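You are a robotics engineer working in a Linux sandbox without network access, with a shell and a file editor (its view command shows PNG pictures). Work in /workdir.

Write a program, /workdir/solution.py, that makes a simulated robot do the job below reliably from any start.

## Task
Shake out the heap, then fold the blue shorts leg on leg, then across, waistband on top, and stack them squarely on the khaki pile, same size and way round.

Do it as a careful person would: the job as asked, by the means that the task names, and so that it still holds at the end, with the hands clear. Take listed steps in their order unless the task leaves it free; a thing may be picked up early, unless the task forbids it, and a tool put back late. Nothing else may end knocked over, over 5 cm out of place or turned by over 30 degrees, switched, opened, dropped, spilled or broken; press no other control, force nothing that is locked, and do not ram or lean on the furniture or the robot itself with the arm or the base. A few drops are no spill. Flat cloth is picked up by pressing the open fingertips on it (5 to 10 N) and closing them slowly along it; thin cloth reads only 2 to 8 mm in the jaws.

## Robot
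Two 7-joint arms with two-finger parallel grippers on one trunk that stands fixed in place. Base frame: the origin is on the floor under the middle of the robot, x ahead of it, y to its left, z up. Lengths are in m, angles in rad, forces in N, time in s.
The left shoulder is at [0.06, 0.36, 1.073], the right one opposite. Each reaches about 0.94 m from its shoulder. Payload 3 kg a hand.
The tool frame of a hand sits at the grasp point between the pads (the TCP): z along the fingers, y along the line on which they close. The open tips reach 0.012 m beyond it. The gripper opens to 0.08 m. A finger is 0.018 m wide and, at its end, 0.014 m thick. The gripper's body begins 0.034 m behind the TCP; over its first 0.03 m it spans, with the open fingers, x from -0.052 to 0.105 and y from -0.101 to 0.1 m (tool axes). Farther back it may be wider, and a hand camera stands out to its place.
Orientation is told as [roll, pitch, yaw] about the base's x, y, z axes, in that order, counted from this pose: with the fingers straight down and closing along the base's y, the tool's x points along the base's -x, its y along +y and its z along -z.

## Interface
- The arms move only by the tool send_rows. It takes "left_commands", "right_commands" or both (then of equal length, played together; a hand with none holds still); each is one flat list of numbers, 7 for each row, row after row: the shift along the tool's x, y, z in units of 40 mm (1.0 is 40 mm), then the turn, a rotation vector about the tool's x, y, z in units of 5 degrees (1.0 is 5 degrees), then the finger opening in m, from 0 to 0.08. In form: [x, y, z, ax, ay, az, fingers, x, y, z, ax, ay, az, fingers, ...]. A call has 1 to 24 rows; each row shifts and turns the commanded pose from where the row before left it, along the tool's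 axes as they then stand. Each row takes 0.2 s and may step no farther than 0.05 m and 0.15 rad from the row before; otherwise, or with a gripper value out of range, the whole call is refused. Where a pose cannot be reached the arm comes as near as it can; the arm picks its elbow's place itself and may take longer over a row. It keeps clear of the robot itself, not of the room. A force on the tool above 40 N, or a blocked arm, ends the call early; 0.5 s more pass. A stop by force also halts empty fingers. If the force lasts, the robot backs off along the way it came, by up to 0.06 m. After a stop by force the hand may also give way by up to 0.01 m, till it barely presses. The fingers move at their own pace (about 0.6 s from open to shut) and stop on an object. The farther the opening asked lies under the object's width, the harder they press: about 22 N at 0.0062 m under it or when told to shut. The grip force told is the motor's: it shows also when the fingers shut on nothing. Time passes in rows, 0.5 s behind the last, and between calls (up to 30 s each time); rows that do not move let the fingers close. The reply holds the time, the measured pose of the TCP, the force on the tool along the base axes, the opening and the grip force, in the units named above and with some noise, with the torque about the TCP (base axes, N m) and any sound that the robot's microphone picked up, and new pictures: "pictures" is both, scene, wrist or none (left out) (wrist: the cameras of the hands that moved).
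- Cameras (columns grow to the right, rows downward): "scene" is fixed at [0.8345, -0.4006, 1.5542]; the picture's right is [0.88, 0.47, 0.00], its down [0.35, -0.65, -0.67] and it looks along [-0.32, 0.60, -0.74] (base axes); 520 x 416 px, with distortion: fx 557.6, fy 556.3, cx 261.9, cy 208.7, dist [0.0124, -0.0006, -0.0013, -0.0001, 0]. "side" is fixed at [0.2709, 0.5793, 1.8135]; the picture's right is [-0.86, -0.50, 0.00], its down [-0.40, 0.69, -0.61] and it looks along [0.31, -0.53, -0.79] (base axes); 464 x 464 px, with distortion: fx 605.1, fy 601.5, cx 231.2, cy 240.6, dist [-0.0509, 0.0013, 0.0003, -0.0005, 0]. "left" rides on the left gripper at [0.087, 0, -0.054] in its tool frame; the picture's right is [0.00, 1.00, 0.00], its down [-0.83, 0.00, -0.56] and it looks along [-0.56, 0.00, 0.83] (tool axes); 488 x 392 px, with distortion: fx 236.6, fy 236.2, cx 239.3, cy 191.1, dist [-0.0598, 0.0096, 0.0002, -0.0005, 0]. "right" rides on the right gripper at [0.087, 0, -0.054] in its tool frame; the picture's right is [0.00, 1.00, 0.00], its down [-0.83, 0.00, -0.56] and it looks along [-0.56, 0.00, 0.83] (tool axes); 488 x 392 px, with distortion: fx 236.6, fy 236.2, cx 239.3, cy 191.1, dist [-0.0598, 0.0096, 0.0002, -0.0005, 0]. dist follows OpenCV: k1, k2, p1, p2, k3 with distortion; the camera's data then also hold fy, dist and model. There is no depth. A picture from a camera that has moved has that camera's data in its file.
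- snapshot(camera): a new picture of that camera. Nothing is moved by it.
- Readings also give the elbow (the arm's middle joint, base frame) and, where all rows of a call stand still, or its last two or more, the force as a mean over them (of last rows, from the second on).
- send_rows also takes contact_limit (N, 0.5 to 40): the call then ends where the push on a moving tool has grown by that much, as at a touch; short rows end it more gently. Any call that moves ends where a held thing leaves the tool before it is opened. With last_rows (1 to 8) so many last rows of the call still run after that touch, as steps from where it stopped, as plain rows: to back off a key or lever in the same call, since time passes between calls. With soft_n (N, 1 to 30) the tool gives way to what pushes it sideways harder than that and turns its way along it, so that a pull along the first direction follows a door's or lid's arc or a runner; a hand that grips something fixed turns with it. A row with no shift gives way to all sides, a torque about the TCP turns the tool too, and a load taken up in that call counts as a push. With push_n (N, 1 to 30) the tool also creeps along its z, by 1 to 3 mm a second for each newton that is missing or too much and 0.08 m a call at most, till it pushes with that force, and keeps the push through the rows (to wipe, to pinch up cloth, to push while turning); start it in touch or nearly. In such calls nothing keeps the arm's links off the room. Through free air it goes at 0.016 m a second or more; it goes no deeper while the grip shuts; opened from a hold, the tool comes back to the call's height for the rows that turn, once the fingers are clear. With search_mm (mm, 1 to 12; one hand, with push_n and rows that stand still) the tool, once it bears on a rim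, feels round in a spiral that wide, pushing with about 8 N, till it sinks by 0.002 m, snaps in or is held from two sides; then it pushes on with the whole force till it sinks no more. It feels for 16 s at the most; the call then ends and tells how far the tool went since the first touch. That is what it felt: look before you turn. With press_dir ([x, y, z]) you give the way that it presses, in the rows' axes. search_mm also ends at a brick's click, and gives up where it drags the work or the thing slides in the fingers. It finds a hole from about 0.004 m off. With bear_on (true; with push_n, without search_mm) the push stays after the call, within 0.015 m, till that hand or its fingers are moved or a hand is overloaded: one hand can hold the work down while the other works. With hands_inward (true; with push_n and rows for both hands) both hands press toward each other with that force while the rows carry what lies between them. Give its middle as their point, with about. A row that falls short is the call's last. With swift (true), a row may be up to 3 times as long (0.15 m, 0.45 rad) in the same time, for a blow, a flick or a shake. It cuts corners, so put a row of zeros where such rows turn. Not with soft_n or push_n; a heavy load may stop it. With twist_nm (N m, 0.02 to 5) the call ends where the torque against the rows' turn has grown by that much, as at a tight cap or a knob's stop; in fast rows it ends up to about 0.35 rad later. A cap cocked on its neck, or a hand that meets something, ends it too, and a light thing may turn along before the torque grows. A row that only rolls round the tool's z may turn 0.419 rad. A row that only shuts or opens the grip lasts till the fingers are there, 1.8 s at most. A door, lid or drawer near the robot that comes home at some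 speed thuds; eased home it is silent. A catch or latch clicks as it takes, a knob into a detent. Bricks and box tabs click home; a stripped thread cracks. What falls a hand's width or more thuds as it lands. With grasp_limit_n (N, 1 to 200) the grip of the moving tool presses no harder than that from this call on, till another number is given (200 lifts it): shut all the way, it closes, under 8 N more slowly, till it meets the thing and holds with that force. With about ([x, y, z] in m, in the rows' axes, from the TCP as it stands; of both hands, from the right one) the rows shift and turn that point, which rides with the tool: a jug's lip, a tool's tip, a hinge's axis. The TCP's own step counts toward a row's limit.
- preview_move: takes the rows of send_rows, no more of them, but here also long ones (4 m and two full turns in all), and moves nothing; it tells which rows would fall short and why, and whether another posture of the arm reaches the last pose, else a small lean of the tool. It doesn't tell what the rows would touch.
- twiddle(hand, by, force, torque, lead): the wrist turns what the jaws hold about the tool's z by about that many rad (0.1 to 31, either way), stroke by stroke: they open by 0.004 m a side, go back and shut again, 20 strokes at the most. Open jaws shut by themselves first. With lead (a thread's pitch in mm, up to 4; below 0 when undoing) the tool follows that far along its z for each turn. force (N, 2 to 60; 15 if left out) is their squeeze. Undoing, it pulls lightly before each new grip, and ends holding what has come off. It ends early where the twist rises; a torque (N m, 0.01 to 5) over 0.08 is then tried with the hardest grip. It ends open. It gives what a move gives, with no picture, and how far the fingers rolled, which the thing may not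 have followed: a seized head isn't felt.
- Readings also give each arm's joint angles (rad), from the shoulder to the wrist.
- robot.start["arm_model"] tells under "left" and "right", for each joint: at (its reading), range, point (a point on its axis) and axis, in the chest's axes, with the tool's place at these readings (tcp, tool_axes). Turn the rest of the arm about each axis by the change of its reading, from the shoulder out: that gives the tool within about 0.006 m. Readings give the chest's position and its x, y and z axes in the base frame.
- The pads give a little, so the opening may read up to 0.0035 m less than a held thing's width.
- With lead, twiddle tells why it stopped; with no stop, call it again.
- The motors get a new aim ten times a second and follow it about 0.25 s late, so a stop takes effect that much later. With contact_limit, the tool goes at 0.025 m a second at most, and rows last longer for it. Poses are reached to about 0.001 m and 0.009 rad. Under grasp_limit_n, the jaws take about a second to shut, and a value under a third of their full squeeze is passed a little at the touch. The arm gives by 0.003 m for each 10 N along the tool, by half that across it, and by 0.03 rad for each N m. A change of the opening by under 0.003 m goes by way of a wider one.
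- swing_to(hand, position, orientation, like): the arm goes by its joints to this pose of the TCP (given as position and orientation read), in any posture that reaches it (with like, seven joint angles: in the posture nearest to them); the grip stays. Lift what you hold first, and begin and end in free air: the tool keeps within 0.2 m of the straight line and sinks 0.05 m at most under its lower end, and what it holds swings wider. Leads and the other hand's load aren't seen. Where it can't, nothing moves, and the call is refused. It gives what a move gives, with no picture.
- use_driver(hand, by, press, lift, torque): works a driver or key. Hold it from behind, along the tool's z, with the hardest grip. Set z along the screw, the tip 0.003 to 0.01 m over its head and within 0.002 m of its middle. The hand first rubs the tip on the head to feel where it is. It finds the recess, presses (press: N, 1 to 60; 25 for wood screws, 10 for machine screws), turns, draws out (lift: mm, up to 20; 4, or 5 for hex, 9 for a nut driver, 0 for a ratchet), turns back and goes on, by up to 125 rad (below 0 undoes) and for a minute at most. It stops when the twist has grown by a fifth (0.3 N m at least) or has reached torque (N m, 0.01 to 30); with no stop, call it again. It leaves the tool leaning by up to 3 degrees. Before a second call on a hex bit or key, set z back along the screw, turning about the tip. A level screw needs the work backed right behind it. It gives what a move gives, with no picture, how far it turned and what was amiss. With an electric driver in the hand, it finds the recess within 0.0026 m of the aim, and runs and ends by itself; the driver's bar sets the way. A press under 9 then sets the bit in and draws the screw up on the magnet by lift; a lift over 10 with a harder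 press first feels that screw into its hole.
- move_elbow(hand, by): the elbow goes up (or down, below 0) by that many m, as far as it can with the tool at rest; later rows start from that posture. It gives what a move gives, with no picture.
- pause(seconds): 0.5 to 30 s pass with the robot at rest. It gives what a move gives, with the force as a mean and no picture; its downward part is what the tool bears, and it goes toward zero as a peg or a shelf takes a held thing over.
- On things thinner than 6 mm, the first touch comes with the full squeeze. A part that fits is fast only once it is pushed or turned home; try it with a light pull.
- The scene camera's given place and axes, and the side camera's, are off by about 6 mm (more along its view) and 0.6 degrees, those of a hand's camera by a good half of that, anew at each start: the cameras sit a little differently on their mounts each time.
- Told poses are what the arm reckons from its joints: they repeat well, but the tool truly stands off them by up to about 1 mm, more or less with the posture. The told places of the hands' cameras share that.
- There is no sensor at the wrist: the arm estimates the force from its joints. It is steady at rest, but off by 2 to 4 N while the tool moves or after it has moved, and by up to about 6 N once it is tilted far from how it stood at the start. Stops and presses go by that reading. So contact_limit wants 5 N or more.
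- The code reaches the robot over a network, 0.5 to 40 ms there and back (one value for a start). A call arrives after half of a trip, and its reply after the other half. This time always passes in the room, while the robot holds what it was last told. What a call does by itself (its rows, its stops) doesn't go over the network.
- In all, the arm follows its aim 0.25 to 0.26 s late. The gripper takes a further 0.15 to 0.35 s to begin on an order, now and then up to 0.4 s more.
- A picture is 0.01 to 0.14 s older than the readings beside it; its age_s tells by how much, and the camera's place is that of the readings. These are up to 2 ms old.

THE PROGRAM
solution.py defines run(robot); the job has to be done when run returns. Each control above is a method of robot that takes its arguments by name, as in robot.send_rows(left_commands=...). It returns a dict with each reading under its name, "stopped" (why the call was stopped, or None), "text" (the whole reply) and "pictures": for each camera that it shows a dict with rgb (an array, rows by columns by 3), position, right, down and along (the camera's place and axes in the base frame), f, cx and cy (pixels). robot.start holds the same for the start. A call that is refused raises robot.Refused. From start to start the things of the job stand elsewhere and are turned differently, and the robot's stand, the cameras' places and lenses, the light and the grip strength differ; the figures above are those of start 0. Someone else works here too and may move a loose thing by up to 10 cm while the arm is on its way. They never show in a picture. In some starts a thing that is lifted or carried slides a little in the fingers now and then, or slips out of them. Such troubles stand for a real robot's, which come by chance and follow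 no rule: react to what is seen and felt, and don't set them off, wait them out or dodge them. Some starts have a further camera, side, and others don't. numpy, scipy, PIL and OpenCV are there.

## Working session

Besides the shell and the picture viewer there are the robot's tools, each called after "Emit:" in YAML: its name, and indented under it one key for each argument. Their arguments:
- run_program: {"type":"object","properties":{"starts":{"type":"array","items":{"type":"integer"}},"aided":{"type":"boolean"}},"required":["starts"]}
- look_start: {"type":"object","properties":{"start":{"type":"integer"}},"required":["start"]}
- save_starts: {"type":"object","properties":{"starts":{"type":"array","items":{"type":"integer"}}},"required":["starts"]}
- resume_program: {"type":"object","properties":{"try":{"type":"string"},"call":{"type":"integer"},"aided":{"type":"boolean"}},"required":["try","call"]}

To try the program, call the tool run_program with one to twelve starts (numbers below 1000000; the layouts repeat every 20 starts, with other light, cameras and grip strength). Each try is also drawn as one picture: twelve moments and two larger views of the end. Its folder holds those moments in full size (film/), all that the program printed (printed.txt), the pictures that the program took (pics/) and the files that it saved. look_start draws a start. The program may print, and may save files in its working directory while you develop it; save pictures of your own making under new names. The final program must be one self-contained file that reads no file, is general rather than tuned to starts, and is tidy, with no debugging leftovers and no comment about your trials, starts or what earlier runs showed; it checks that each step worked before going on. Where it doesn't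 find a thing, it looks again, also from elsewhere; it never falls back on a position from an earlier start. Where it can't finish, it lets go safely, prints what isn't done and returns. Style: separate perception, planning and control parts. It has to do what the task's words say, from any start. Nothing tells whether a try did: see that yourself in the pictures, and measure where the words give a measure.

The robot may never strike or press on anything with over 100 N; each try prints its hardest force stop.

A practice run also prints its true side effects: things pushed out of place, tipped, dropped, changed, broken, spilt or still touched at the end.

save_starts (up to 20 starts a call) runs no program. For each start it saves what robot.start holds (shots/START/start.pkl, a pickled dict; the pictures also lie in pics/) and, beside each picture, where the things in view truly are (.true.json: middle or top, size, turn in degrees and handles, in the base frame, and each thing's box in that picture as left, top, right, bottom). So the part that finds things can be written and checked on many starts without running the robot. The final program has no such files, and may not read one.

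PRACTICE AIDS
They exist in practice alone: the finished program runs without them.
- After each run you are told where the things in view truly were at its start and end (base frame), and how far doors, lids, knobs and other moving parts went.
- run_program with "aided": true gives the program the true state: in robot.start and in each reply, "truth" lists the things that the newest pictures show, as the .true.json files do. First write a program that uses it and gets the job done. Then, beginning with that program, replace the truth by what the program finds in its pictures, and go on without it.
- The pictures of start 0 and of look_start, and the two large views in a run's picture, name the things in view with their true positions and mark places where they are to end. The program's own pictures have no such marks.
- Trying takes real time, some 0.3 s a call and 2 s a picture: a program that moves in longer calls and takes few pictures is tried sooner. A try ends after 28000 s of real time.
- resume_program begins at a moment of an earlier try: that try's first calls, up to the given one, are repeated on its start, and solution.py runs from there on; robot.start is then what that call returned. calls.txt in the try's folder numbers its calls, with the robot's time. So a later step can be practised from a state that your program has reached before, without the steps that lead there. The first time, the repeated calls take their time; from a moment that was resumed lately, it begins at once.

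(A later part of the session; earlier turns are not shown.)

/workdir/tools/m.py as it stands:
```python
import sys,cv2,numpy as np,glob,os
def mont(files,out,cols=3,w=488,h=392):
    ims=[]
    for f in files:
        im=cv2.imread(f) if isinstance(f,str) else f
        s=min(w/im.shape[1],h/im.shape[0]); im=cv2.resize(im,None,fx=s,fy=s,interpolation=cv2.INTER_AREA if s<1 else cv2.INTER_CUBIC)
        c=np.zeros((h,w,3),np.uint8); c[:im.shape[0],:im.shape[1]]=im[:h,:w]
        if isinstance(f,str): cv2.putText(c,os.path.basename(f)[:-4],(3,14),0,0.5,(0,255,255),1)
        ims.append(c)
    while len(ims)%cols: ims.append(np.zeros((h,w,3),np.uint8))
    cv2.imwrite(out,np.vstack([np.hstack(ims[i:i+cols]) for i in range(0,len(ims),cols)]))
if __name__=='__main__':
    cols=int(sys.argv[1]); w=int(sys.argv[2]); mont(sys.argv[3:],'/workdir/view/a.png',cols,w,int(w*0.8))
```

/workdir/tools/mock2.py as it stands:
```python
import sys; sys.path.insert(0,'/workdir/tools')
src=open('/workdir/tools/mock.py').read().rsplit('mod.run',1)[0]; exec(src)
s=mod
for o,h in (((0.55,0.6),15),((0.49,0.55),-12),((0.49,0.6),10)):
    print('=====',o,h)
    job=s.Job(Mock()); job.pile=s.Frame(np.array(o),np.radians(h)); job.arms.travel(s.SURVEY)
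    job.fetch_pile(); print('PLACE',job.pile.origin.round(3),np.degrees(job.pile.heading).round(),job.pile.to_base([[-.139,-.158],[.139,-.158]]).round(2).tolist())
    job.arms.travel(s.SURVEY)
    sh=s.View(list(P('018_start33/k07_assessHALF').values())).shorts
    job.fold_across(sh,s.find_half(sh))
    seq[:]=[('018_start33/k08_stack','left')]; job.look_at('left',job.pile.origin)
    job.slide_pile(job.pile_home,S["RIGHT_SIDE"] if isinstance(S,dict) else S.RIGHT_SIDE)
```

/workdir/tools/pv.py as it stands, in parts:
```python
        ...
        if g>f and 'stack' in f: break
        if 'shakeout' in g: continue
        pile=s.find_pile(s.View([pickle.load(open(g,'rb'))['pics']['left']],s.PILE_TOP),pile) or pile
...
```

```bash
cd /workdir; sed -i 's/S\["RIGHT_SIDE"\] if isinstance(S,dict) else S.RIGHT_SIDE/s.RIGHT_SIDE/' tools/mock2.py; python tools/mock2.py 2>&1 | grep -vE "^\s+snap" | tail -32; cp -r src src_022
```

```text
13  l13 [0.394 0.616 0.821] g0.000 r13 [0.346 0.422 0.821] g0.000 []
14  l5 [0.383 0.619 0.929] g0.080 r5 [0.334 0.425 0.929] g0.080 []
15  r3 [0.372 0.207 0.963] g0.080 []
swing right [ 0.06 -0.48  0.08  2.42  0.04  1.19  0.11]
16  l9 [0.434 0.482 1.123] g0.080 r9 [ 0.42 -0.25  1.1 ] g0.080 []
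17  l9 [0.4   0.305 0.912] g0.080 r9 [ 0.42 -0.25  1.1 ] g0.080 []
18  l3 [0.4   0.305 0.812] g0.080 []
19  l1 [0.4   0.305 0.772] g0.080 ['contact_limit']
20  l10 [0.431 0.399 0.772] g0.080 []
21  l4 [0.422 0.371 0.892] g0.080 []
===== (0.49, 0.6) 10
1  l5 [0.44 0.33 1.17] g0.080 r5 [ 0.44 -0.02  1.17] g0.080 []
2  l7 [0.457 0.794 0.907] g0.080 r7 [ 0.42 -0.25  1.1 ] g0.080 []
3  l3 [0.457 0.794 0.807] g0.080 []
4  l1 [0.457 0.794 0.767] g0.080 ['contact_limit']
5  l10 [0.524 0.627 0.767] g0.080 []
6  l4 [0.532 0.656 0.887] g0.080 []
PLACE [0.485 0.465] -13.0 [[0.31, 0.34], [0.58, 0.28]]
7  l9 [0.44 0.33 1.17] g0.080 r9 [ 0.44 -0.02  1.17] g0.080 []
8  l7 [0.506 0.141 1.   ] g0.080 r7 [ 0.51  -0.139  1.   ] g0.080 []
9  l6 [0.536 0.101 0.768] g0.076 r6 [ 0.54  -0.099  0.768] g0.076 []
10  l8 [0.539 0.101 0.768] g0.000 r8 [ 0.537 -0.099  0.768] g0.000 ['push_n']
11  l8 [0.558 0.102 1.093] g0.000 r8 [ 0.562 -0.099  1.093] g0.000 []
12  l12 [0.647 0.541 1.085] g0.000 r12 [0.601 0.346 1.085] g0.000 []
13  l13 [0.404 0.599 0.821] g0.000 r13 [0.358 0.404 0.821] g0.000 []
14  l5 [0.392 0.602 0.929] g0.080 r5 [0.346 0.407 0.929] g0.080 []
15  l9 [0.445 0.465 1.123] g0.080 r9 [ 0.42  -0.251  1.103] g0.080 []
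16  l9 [0.412 0.288 0.912] g0.080 r9 [ 0.42  -0.251  1.103] g0.080 []
17  l3 [0.412 0.288 0.812] g0.080 []
18  l1 [0.412 0.288 0.772] g0.080 ['contact_limit']
19  l10 [0.492 0.438 0.772] g0.080 []
20  l4 [0.494 0.408 0.892] g0.080 []
```

Emit:
run_program:
  starts: [42,43,44,45,46,47,48,49,50,51,52,53]
  aided: true

```text
start 42: the program ran to its end; ended at 224 s after 91 calls; force stops 0; side effects: none; picture: runs/022_start42/film.png
truly, at the start (base frame, m): blue work shorts middle [0.557, 0.116, 0.781], its own corners (two of the hem, then the upper outer ends) [[0.603, 0.096, 0.752], [0.589, 0.225, 0.751], [0.473, 0.235, 0.755], [0.457, 0.079, 0.752]], the middle of its top edge [0.53, 0.192, 0.751], 19% lying open
truly, at the end (base frame, m): blue work shorts middle [0.494, 0.622, 0.793], its own corners (two of the hem, then the upper outer ends) [[0.553, 0.455, 0.784], [0.519, 0.486, 0.786], [0.631, 0.57, 0.815], [0.646, 0.572, 0.801]], the middle of its top edge [0.658, 0.743, 0.795], 31% lying open; folded khaki shorts middle [0.505, 0.596, 0.774], turned -91.0 degrees; folded khaki shorts middle [0.497, 0.594, 0.758], turned -94.0 degrees
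step pick_up 2
step shake_out 10
step spread_by_waistband 102
step fold_legs 136
step fetch_pile 167
step fold_across 186
step check_stack 207
Far, left, near and right edge beyond the pile's, in mm: [ 10.  -1.   6. -22.]
step return_pile 210
step return_pile 223
Done: the shorts lie folded on the khaki pile.

start 43: the program ran to its end; ended at 296 s after 114 calls; force stops 0; side effects: none; picture: runs/022_start43/film.png
truly, at the start (base frame, m): blue work shorts middle [0.557, 0.116, 0.781], its own corners (two of the hem, then the upper outer ends) [[0.603, 0.096, 0.752], [0.589, 0.225, 0.751], [0.473, 0.234, 0.755], [0.458, 0.078, 0.752]], the middle of its top edge [0.53, 0.191, 0.751], 19% lying open; folded khaki shorts middle [0.526, 0.595, 0.774], turned -88.0 degrees
truly, at the end (base frame, m): blue work shorts middle [0.696, 0.191, 0.761], its own corners (two of the hem, then the upper outer ends) [[0.476, 0.424, 0.753], [0.67, -0.062, 0.764], [0.614, 0.063, 0.756], [0.692, 0.416, 0.764]], the middle of its top edge [0.634, 0.241, 0.756], 51% lying open; folded khaki shorts middle [0.526, 0.595, 0.774], turned -88.0 degrees; folded khaki shorts middle [0.518, 0.593, 0.758], turned -90.0 degrees
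step pick_up 2
step shake_out 16
step pick_up 64
step shake_out 77
step pick_up 114
step shake_out 134
step pick_up 167
step shake_out 176
step pick_up 205
step shake_out 218
step spread_by_hems 255
Setback: the left arm fell short of its path.
step spread_by_hems 265
Setback: the left arm fell short of its path.
step spread_by_hems 274
Setback: the left arm fell short of its path.
step spread_by_hems 284
Setback: the left arm fell short of its path.
step spread_by_hems 293
Giving up: dev stop.
step return_pile 293
Not done: the shorts do not lie neatly folded on the khaki pile.

start 44: the program ran to its end; ended at 275 s after 107 calls; force stops 0; side effects: none; picture: runs/022_start44/film.png
truly, at the start (base frame, m): blue work shorts middle [0.557, 0.116, 0.781], its own corners (two of the hem, then the upper outer ends) [[0.603, 0.096, 0.752], [0.589, 0.225, 0.751], [0.473, 0.235, 0.755], [0.457, 0.079, 0.752]], the middle of its top edge [0.53, 0.192, 0.751], 19% lying open
truly, at the end (base frame, m): blue work shorts middle [0.555, -0.013, 0.778], its own corners (two of the hem, then the upper outer ends) [[0.522, 0.056, 0.79], [0.531, 0.068, 0.751], [0.493, 0.033, 0.751], [0.529, -0.011, 0.752]], the middle of its top edge [0.583, -0.07, 0.752], 18% lying open; folded khaki shorts middle [0.511, 0.547, 0.774], turned -89.0 degrees; folded khaki shorts middle [0.503, 0.54, 0.758], turned -92.0 degrees
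step pick_up 2
step shake_out 16
step spread_by_hems 75
step spread_by_waistband 110
step fold_legs 143
step fetch_pile 170
step fold_across 182
Setback: the left arm fell short of its path.
step return_pile 214
step pick_up 230
step shake_out 240
Setback: the right arm fell short of its path.
step shake_out 263
Giving up: dev stop.
step return_pile 272
Not done: the shorts do not lie neatly folded on the khaki pile.

start 45: the program ran to its end; ended at 283 s after 98 calls; force stops 1, the hardest at 40 N; side effects: none; picture: runs/022_start45/film.png
truly, at the start (base frame, m): blue work shorts middle [0.557, 0.116, 0.781], its own corners (two of the hem, then the upper outer ends) [[0.603, 0.096, 0.752], [0.589, 0.225, 0.751], [0.473, 0.234, 0.755], [0.458, 0.078, 0.752]], the middle of its top edge [0.53, 0.191, 0.751], 19% lying open
truly, at the end (base frame, m): blue work shorts middle [0.646, 0.194, 0.765], its own corners (two of the hem, then the upper outer ends) [[0.701, 0.243, 0.805], [0.755, -0.092, 0.764], [0.596, 0.115, 0.754], [0.586, 0.35, 0.76]], the middle of its top edge [0.504, 0.225, 0.755], 49% lying open; folded khaki shorts middle [0.517, 0.542, 0.774], turned -89.0 degrees; folded khaki shorts middle [0.509, 0.54, 0.758], turned -92.0 degrees
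step pick_up 2
step shake_out 12
step pick_up 74
step shake_out 89
step pick_up 135
step shake_out 146
step pick_up 183
step shake_out 195
step pick_up 227
step shake_out 238
step pick_up 281
Giving up: dev stop.
step return_pile 281
Not done: the shorts do not lie neatly folded on the khaki pile.

start 46: the program crashed; ended at 482 s after 180 calls; force stops 1, the hardest at 40 N; side effects: folded shorts was pushed out of place; picture: runs/022_start46/film.png
truly, at the start (base frame, m): blue work shorts middle [0.557, 0.116, 0.781], its own corners (two of the hem, then the upper outer ends) [[0.603, 0.096, 0.752], [0.589, 0.225, 0.751], [0.473, 0.234, 0.755], [0.458, 0.078, 0.752]], the middle of its top edge [0.53, 0.191, 0.751], 19% lying open
truly, at the end (base frame, m): blue work shorts middle [0.572, -0.003, 0.782], its own corners (two of the hem, then the upper outer ends) [[0.676, -0.081, 0.751], [0.545, -0.098, 0.751], [0.6, -0.044, 0.827], [0.509, 0.093, 0.766]], the middle of its top edge [0.505, 0.071, 0.813], 20% lying open; folded khaki shorts middle [0.531, 0.399, 0.774], turned -100.0 degrees
step pick_up 2
step shake_out 11
step spread_by_waistband 112
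step pick_up 145
step shake_out 155
step spread_by_hems 235
step spread_by_waistband 276
step fold_legs 310
step fetch_pile 342
step fold_across 355
step check_stack 380
Far, left, near and right edge beyond the pile's, in mm: [  9. -12.  -4. -13.]
step check_stack 403
Far, left, near and right edge beyond the pile's, in mm: [ 33.  23. -16. -37.]
step check_stack 426
The pack is out of shape.
step move_aside 436
Setback: the left hand holds no cloth.
step move_aside 461
Giving up: dev stop.
step return_pile 482
Traceback (most recent call last):
  File "solution.py", line 1243, in run
    _run(_Spy(robot))
    ~~~~^^^^^^^^^^^^^
  File "solution.py", line 1186, in run
    job.finish()
    ~~~~~~~~~~^^
  File "solution.py", line 1178, in finish
    self.return_pile()
    ~~~~~~~~~~~~~~~~^^
  File "solution.py", line 1231, in g
    if _STOP(name, self): raise Lost('dev stop')
                          ^^^^^^^^^^^^^^^^^^^^^^
<run_path>.Lost: dev stop

start 47: the program ran to its end; ended at 293 s after 114 calls; force stops 2, the hardest at 40 N; side effects: none; picture: runs/022_start47/film.png
truly, at the start (base frame, m): blue work shorts middle [0.557, 0.116, 0.781], its own corners (two of the hem, then the upper outer ends) [[0.603, 0.096, 0.752], [0.589, 0.225, 0.751], [0.473, 0.235, 0.755], [0.457, 0.079, 0.752]], the middle of its top edge [0.53, 0.192, 0.751], 19% lying open; folded khaki shorts middle [0.535, 0.549, 0.774], turned -86.0 degrees; folded khaki shorts middle [0.528, 0.549, 0.758], turned -89.0 degrees
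truly, at the end (base frame, m): blue work shorts middle [0.642, 0.229, 0.767], its own corners (two of the hem, then the upper outer ends) [[0.409, 0.383, 0.751], [0.806, -0.079, 0.762], [0.729, 0.173, 0.757], [0.82, 0.378, 0.758]], the middle of its top edge [0.664, 0.333, 0.754], 40% lying open; folded khaki shorts middle [0.543, 0.569, 0.774], turned -91.0 degrees; folded khaki shorts middle [0.53, 0.555, 0.758], turned -91.0 degrees
step pick_up 2
step shake_out 19
step pick_up 101
step shake_out 115
step spread_by_hems 151
Setback: the left hand holds no cloth.
step spread_by_hems 166
Setback: the left hand holds no cloth.
step spread_by_hems 181
Setback: the left hand holds no cloth.
step spread_by_hems 196
Setback: the left hand holds no cloth.
step spread_by_hems 211
Setback: the left hand holds no cloth.
step spread_by_hems 228
Setback: the left hand holds no cloth.
step spread_by_hems 246
Setback: the left hand holds no cloth.
step spread_by_hems 258
Setback: the left hand holds no cloth.
step spread_by_hems 277
Setback: the left hand holds no cloth.
step spread_by_hems 291
Giving up: dev stop.
step return_pile 291
Not done: the shorts do not lie neatly folded on the khaki pile.

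start 48: the program ran to its end; ended at 270 s after 94 calls; force stops 0; side effects: none; picture: runs/022_start48/film.png
truly, at the start (base frame, m): blue work shorts middle [0.557, 0.116, 0.781], its own corners (two of the hem, then the upper outer ends) [[0.603, 0.096, 0.752], [0.589, 0.225, 0.751], [0.473, 0.235, 0.755], [0.457, 0.079, 0.752]], the middle of its top edge [0.53, 0.192, 0.751], 19% lying open; folded khaki shorts middle [0.493, 0.561, 0.774], turned -88.0 degrees; folded khaki shorts middle [0.485, 0.559, 0.758], turned -91.0 degrees
truly, at the end (base frame, m): blue work shorts middle [0.666, 0.236, 0.76], its own corners (two of the hem, then the upper outer ends) [[0.786, -0.062, 0.774], [0.597, 0.285, 0.774], [0.629, 0.492, 0.769], [0.454, 0.177, 0.755]], the middle of its top edge [0.529, 0.347, 0.752], 51% lying open; folded khaki shorts middle [0.493, 0.561, 0.774], turned -88.0 degrees; folded khaki shorts middle [0.485, 0.559, 0.758], turned -91.0 degrees
step pick_up 2
step shake_out 11
step pick_up 66
step shake_out 81
step pick_up 123
step shake_out 139
step pick_up 171
step shake_out 183
step pick_up 214
step shake_out 226
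step pick_up 264
Giving up: dev stop.
step return_pile 264
Not done: the shorts do not lie neatly folded on the khaki pile.

start 49: the program ran to its end; ended at 224 s after 86 calls; force stops 1, the hardest at 40 N; side effects: none; picture: runs/022_start49/film.png
truly, at the start (base frame, m): blue work shorts middle [0.557, 0.116, 0.781], its own corners (two of the hem, then the upper outer ends) [[0.603, 0.096, 0.752], [0.589, 0.225, 0.751], [0.473, 0.235, 0.755], [0.457, 0.079, 0.752]], the middle of its top edge [0.53, 0.192, 0.751], 19% lying open
truly, at the end (base frame, m): blue work shorts middle [0.499, 0.561, 0.793], its own corners (two of the hem, then the upper outer ends) [[0.549, 0.384, 0.79], [0.523, 0.413, 0.784], [0.649, 0.498, 0.812], [0.644, 0.512, 0.799]], the middle of its top edge [0.663, 0.678, 0.797], 31% lying open; folded khaki shorts middle [0.508, 0.545, 0.774], turned -97.0 degrees; folded khaki shorts middle [0.502, 0.551, 0.758], turned -100.0 degrees
step pick_up 2
step shake_out 12
step spread_by_hems 76
step spread_by_waistband 105
step fold_legs 140
step fetch_pile 168
step fold_across 182
step check_stack 207
Far, left, near and right edge beyond the pile's, in mm: [ 9. -5.  1. -9.]
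step return_pile 210
step return_pile 222
Done: the shorts lie folded on the khaki pile.

start 50: the program ran to its end; ended at 297 s after 111 calls; force stops 0; side effects: none; picture: runs/022_start50/film.png
truly, at the start (base frame, m): blue work shorts middle [0.553, 0.124, 0.781], its own corners (two of the hem, then the upper outer ends) [[0.506, 0.144, 0.752], [0.521, 0.015, 0.751], [0.637, 0.006, 0.755], [0.652, 0.162, 0.752]], the middle of its top edge [0.58, 0.049, 0.752], 19% lying open; folded khaki shorts middle [0.54, 0.583, 0.774], turned -75.0 degrees; folded khaki shorts middle [0.532, 0.59, 0.758], turned -78.0 degrees
truly, at the end (base frame, m): blue work shorts middle [0.523, 0.603, 0.794], its own corners (two of the hem, then the upper outer ends) [[0.576, 0.494, 0.784], [0.64, 0.454, 0.791], [0.686, 0.605, 0.803], [0.676, 0.611, 0.818]], the middle of its top edge [0.641, 0.771, 0.803], 31% lying open; folded khaki shorts middle [0.544, 0.582, 0.774], turned -77.0 degrees; folded khaki shorts middle [0.538, 0.587, 0.758], turned -80.0 degrees
step pick_up 2
step shake_out 11
step spread_by_hems 107
step spread_by_waistband 134
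step spread_by_waistband 170
step fold_legs 204
step fetch_pile 230
step fold_across 249
step check_stack 278
Far, left, near and right edge beyond the pile's, in mm: [ 7. -5. -0. -7.]
step return_pile 281
step return_pile 295
Done: the shorts lie folded on the khaki pile.

start 51: the program ran to its end; ended at 316 s after 115 calls; force stops 1, the hardest at 40 N; side effects: none; picture: runs/022_start51/film.png
truly, at the start (base frame, m): blue work shorts middle [0.553, 0.124, 0.781], its own corners (two of the hem, then the upper outer ends) [[0.506, 0.144, 0.752], [0.521, 0.015, 0.751], [0.637, 0.006, 0.755], [0.652, 0.162, 0.752]], the middle of its top edge [0.58, 0.049, 0.752], 19% lying open
truly, at the end (base frame, m): blue work shorts middle [0.598, -0.001, 0.782], its own corners (two of the hem, then the upper outer ends) [[0.533, -0.051, 0.804], [0.503, 0.165, 0.763], [0.6, -0.084, 0.756], [0.628, -0.133, 0.758]], the middle of its top edge [0.552, -0.051, 0.752], 20% lying open; folded khaki shorts middle [0.547, 0.547, 0.774], turned -80.0 degrees; folded khaki shorts middle [0.541, 0.551, 0.758], turned -83.0 degrees
step pick_up 2
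step shake_out 12
step spread_by_hems 102
step pick_up 102
step shake_out 117
step pick_up 154
step shake_out 164
step pick_up 199
step shake_out 208
step spread_by_waistband 248
step spread_by_waistband 287
Setback: the right hand holds no cloth.
step shake_out 305
Giving up: dev stop.
step return_pile 314
Not done: the shorts do not lie neatly folded on the khaki pile.

start 52: the program ran to its end; ended at 416 s after 157 calls; force stops 1, the hardest at 40 N; side effects: none; picture: runs/022_start52/film.png
truly, at the start (base frame, m): blue work shorts middle [0.553, 0.125, 0.781], its own corners (two of the hem, then the upper outer ends) [[0.506, 0.145, 0.752], [0.521, 0.015, 0.751], [0.637, 0.006, 0.755], [0.652, 0.162, 0.752]], the middle of its top edge [0.58, 0.049, 0.752], 19% lying open
truly, at the end (base frame, m): blue work shorts middle [0.576, -0.011, 0.758], its own corners (two of the hem, then the upper outer ends) [[0.365, -0.159, 0.758], [0.386, -0.152, 0.779], [0.8, -0.038, 0.778], [0.799, -0.043, 0.769]], the middle of its top edge [0.784, 0.126, 0.766], 46% lying open; folded khaki shorts middle [0.537, 0.576, 0.774], turned -92.0 degrees; folded khaki shorts middle [0.528, 0.575, 0.758], turned -95.0 degrees
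step pick_up 2
step shake_out 13
step pick_up 105
step shake_out 119
step spread_by_hems 160
Setback: the left and the right hand holds no cloth.
step spread_by_hems 185
Setback: the left arm fell short of its path.
step spread_by_hems 218
Setback: the left arm fell short of its path.
step spread_by_hems 243
Setback: the left hand holds no cloth.
step spread_by_hems 262
Setback: the left arm fell short of its path.
step spread_by_hems 287
step spread_by_waistband 324
step fold_legs 357
step fetch_pile 388
step fold_across 402
Giving up: dev stop.
step return_pile 402
Not done: the shorts do not lie neatly folded on the khaki pile.

start 53: the program ran to its end; ended at 326 s after 124 calls; force stops 1, the hardest at 40 N; side effects: none; picture: runs/022_start53/film.png
truly, at the start (base frame, m): blue work shorts middle [0.557, 0.116, 0.781], its own corners (two of the hem, then the upper outer ends) [[0.603, 0.096, 0.752], [0.589, 0.225, 0.751], [0.473, 0.235, 0.755], [0.457, 0.079, 0.752]], the middle of its top edge [0.53, 0.192, 0.751], 19% lying open; folded khaki shorts middle [0.546, 0.587, 0.774], turned -85.0 degrees; folded khaki shorts middle [0.539, 0.588, 0.758], turned -87.0 degrees
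truly, at the end (base frame, m): blue work shorts middle [0.537, 0.626, 0.794], its own corners (two of the hem, then the upper outer ends) [[0.64, 0.475, 0.783], [0.575, 0.506, 0.783], [0.68, 0.585, 0.81], [0.692, 0.593, 0.801]], the middle of its top edge [0.676, 0.761, 0.788], 30% lying open; folded khaki shorts middle [0.55, 0.594, 0.774], turned -86.0 degrees; folded khaki shorts middle [0.542, 0.594, 0.758], turned -89.0 degrees
step pick_up 2
step shake_out 16
step spread_by_waistband 60
step pick_up 94
step shake_out 102
step spread_by_hems 174
step spread_by_waistband 205
step fold_legs 242
step fetch_pile 267
step fold_across 285
step check_stack 307
Far, left, near and right edge beyond the pile's, in mm: [  3.   1.  -0. -21.]
step return_pile 310
step return_pile 324
Done: the shorts lie folded on the khaki pile.
```

```bash
cd /workdir; cat tools/kv.py; for s in 42 43 44 45 46 47 48 49 50 51 52 53; do echo $s: $(ls runs/022_start$s | grep pkl | sed 's/.pkl//; s/assess//; s/shakeout/so/' | tr '\n' ' '); done
```

```text
import sys,glob,pickle,os
os.chdir('/tmp')
sys.path[:0]=['/workdir/tools','/workdir/dev']
from cam import *
from m import mont
from b2 import hand_free
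def mosaic(pics,z=0.754,x0=0.2,x1=0.95,y0=-0.27,y1=0.63,res=0.002):
    xs=np.arange(x1,x0,-res); ys=np.arange(y1,y0,-res); X,Y=np.meshgrid(xs,ys,indexing='ij'); P=np.stack([X,Y,np.full_like(X,z)],-1)
    best=np.full(X.shape,1e9); out=np.zeros(X.shape+(3,),np.uint8)
    for p in pics:
        uv=proj(p,P).astype(np.float32); seen=cv2.remap(hand_free(p),uv[...,0],uv[...,1],cv2.INTER_NEAREST)>0
        seen&=((P-p['position'])@p['along'])>0.01
        d=np.where(seen,np.linalg.norm(P-p['position'],axis=-1),1e9); im=cv2.remap(p['rgb'],uv[...,0],uv[...,1],cv2.INTER_CUBIC)
        k=d<best; out[k]=im[k]; best=np.minimum(best,d)
    out=(255*(out/255.)**0.75).astype(np.uint8)
    return out,(lambda q:(int(round((y1-q[1])/res)),int(round((x1-q[0])/res))))
def show(f,cams=None,**kw):
    d=pickle.load(open(f,'rb')); tag=f.split('_')[-1][:-4]
    if cams is None: cams=['left','right']
    im,px=mosaic([d['pics'][c] for c in cams if c in d['pics']],**kw); im=im[...,::-1].copy()
    if d['truth']:
        for i,c in enumerate(d['truth']['own_corners']):
            if c[2]<0.85: cv2.circle(im,px(c),3,(0,0,255) if i<2 else (0,255,0),-1); cv2.putText(im,str(i),px(c),0,0.5,(255,255,255))
    cv2.putText(im,f.split('/')[-2][4:]+' '+f.split('/')[-1][:-4],(3,14),0,0.5,(0,255,255)); return im
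if __name__=='__main__':
    cols=int(sys.argv[1]); w=int(sys.argv[2]); fs=[f for a in sys.argv[3:] for f in sorted(glob.glob('/workdir/runs/'+a))]
    mont([show(f) for f in fs],'/workdir/view/a.png',cols,w,int(w*0.834))
42: k01_HEAP k02_so k03_so k04_so k05_so k06_LAID k07_FLAT k08_HALF k09_HALF k10_checkstack k11_returnpile
43: k01_HEAP k02_so k03_so k04_LAID k05_so k06_LAID k07_so k08_LAID k09_so k10_LAID k11_so k12_LAID k13_LAID k14_LAID k15_LAID k16_LAID
44: k01_HEAP k02_so k03_so k04_LAID k05_LAID k06_FLAT k07_HALF k08_HALF k09_HEAP k10_returnpile k11_HEAP k12_so
45: k01_HEAP k02_so k03_so k04_LAID k05_so k06_LAID k07_so k08_LAID k09_so k10_LAID k11_so k12_LAID
46: k01_HEAP k02_so k03_so k04_so k05_so k06_LAID k07_FLAT k08_so k09_so k10_so k11_LAID k12_LAID k13_FLAT k14_HALF k15_HALF k16_checkstack k17_checkstack k18_checkstack k19_HALF k20_HEAP
47: k01_HEAP k02_so k03_so k04_so k05_LAID k06_so k07_LAID k08_LAID k09_LAID k10_LAID k11_LAID k12_LAID k13_LAID k14_LAID k15_LAID k16_LAID
48: k01_HEAP k02_so k03_so k04_LAID k05_so k06_LAID k07_so k08_LAID k09_so k10_LAID k11_so k12_LAID
49: k01_HEAP k02_so k03_so k04_LAID k05_LAID k06_FLAT k07_HALF k08_HALF k09_checkstack k10_returnpile
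50: k01_HEAP k02_so k03_so k04_so k05_so k06_LAID k07_LAID k08_FLAT k09_FLAT k10_HALF k11_HALF k12_checkstack k13_returnpile
51: k01_HEAP k02_so k03_so k04_so k05_so k06_LAID k07_so k08_LAID k09_so k10_LAID k11_so k12_LAID k13_FLAT
52: k01_HEAP k02_so k03_so k04_so k05_so k06_LAID k07_so k08_LAID k09_LAID k10_LAID k11_LAID k12_LAID k13_LAID k14_LAID k15_FLAT k16_HALF k17_HALF k18_returnpile
53: k01_HEAP k02_so k03_so k04_LAID k05_FLAT k06_so k07_so k08_LAID k09_LAID k10_FLAT k11_HALF k12_HALF k13_checkstack k14_returnpile
```

```bash
cd /workdir; python tools/kv.py 5 370 '022_start43/k0[468]*LAID*' '022_start43/k1[02]*LAID*' '022_start45/*LAID*' '022_start48/*LAID*' '022_start51/*LAID*' '022_start51/*FLAT*'
```

```text
(no output)
```

View /workdir/view/a.png

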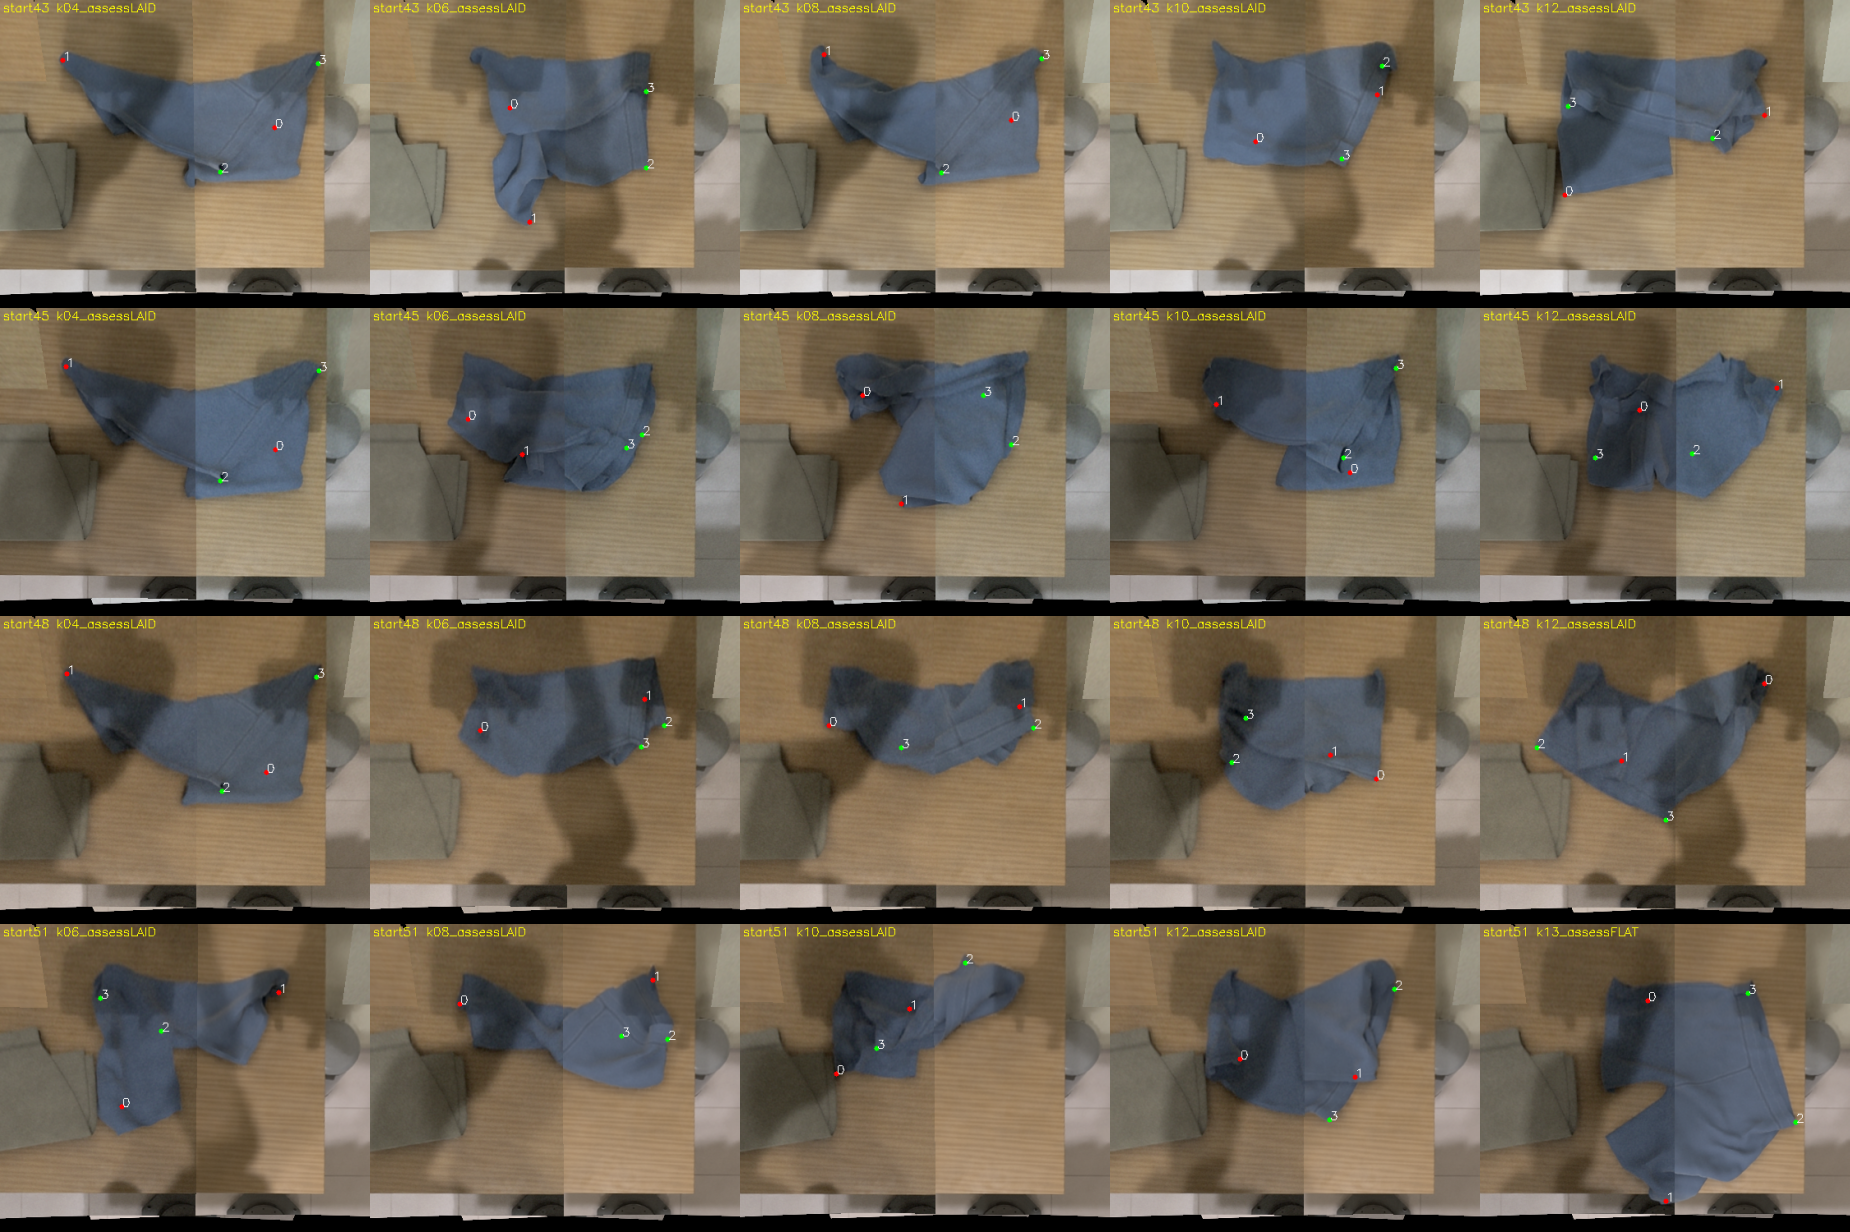

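```bash
cd /workdir; python tools/kv.py 5 370 '022_start42/k0[67]*' '022_start44/k0[456]*' '022_start46/k0[67]*' '022_start46/k1[123]*' '022_start47/k0[578]*' '022_start49/k0[456]*' '022_start50/k0[6789]*' '022_start52/k0[689]*' '022_start52/k1[345]*' ; cp view/a.png view/b.png; diff <(grep -A8 "def plan_shake\|^HEM_LAY\|^WAIST_LAY" src_018/c_plan.py) <(grep -A8 "def plan_shake\|^HEM_LAY\|^WAIST_LAY" src/c_plan.py); grep -A12 "def plan_spread_lay" src_018/c_plan.py;  grep -A14 "def lay_by_tips\|def shake_and_lay" src_018/e_job.py
```

```text
0a1,11
> WAIST_LAY = [(0.30, 0.47, 0), (0.30, 0.39, 0), (0.68, 0.08, 10), (0.76, 0.025, 15)]
> HEM_LAY = [(0.29, 0.50, 0), (0.43, 0.39, 0), (0.71, 0.09, 10), (0.79, 0.025, 15)]
> CROSS_FOLD = 0.266
> LAY_TRAVEL = 0.25
> FOLD_HOLD = np.array([-0.110, 0.111])
> FOLD_SPAN = 0.2
> PILE_TURN_RADIUS = 0.33
> 
> 
> class Way(NamedTuple):
> --
2,3c13,16
<     strokes = [(0.06, 0.06), (-0.03, -0.04), (0.06, 0.06), (-0.03, -0.04), (0.0, 0.0)]
<     return in_step(*(spread_pose(0.42 + dx, y, z + dz, span) for dx, dz in strokes))
---
>     """Flaps the hanging shorts to and fro, then from side to side, which opens edges that have curled in."""
>     strokes = 2 * [(0.07, 0.0, 0.05), (-0.03, 0.0, -0.04)] + 2 * [(0.0, 0.06, 0.02), (0.0, -0.06, -0.02)]
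>     strokes += [(0.16, 0.0, 0.04), (-0.02, 0.0, 0.0), (0.16, 0.0, 0.04), (0.0, 0.0, 0.0)]
>     return in_step(*(spread_pose(0.42 + dx, y + dy, z + dz, span) for dx, dy, dz in strokes))
6c19
< def plan_spread_lay(near, y, span):
---
> def plan_spread_lay(profile, y, span):
8,9d20
<     return in_step(spread_pose(near, y, TABLE_Z + 0.47, span), spread_pose(near, y, TABLE_Z + 0.39, span),
<                    spread_pose(near + 0.38, y, TABLE_Z + 0.08, span, 10),
def plan_spread_lay(near, y, span):
    """Sets the lower edge down at the table's near side and lays the rest away from the robot."""
    return in_step(spread_pose(near, y, TABLE_Z + 0.47, span), spread_pose(near, y, TABLE_Z + 0.39, span),
                   spread_pose(near + 0.38, y, TABLE_Z + 0.08, span, 10),
                   spread_pose(near + 0.46, y, TABLE_Z + 0.025, span, 15))


def is_in_reach(flat):
    return abs(flat.heading) < np.radians(10) and np.abs(flat.origin - [0.80, WORK_Y]).max() < 0.04


def plan_leg_fold(shorts, flat, pile):
    """Pinches at the left hip and the left hem corner, and where each hand sets its part down."""
    def lay_by_tips(self):
        span = min(self.arms.span(), HEM_SPAN)
        self.arms.move(in_step(spread_pose(0.42, WORK_Y + 0.03, 1.27, span - 0.02)), 0.08)
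        self.stage = Stage.LAID
        return self.shake_and_lay(0.32, WORK_Y + 0.03, span)

    def spread_by_waistband(self, shorts, ends):
        self.stage = Stage.FLAT
        self.relays += 1
        self.arms.pinch(plan_waist_pinches(shorts, ends, self.pile))
        span = min(self.arms.span(), WAIST_SPAN - 0.04)
        self.arms.move({hand: [Way(above(hand, self.arms.position(hand), 0.12))] for hand in HANDS}, 0.08)
        self.arms.move(in_step(spread_pose(0.42, WORK_Y, 1.27, span)), 0.08)
        self.arms.move(in_step(spread_pose(0.42, WORK_Y, 1.27, WAIST_SPAN)), contact_limit=5)
        return self.shake_and_lay(0.30, WORK_Y + 0.005, max(span, self.arms.span() - 0.008))
--
    def shake_and_lay(self, near, y, span):
        self.arms.move(plan_shake(y, 1.27, span), 0.14)
        self.arms.move(plan_spread_lay(near, y, span))
        self.arms.let_go({hand: 0.012 * X_AXIS for hand in HANDS})
        return self.assess

    # Folding

    def fold_legs(self, shorts, flat):
        self.stage = Stage.HALF
        pinches, goals = plan_leg_fold(shorts, flat, self.pile)
        self.arms.travel({"left": Way(at(pinches["left"].position, 0.98) - [0.04, 0, 0], upright()),
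                          "right": Way(np.array([0.37, 0.20, 0.98]), upright(2.2))})
        self.arms.pinch(pinches)
        self.arms.move({hand: plan_arc(self.arms.aim[hand], goals[hand]) for hand in HANDS}, 0.08)
```

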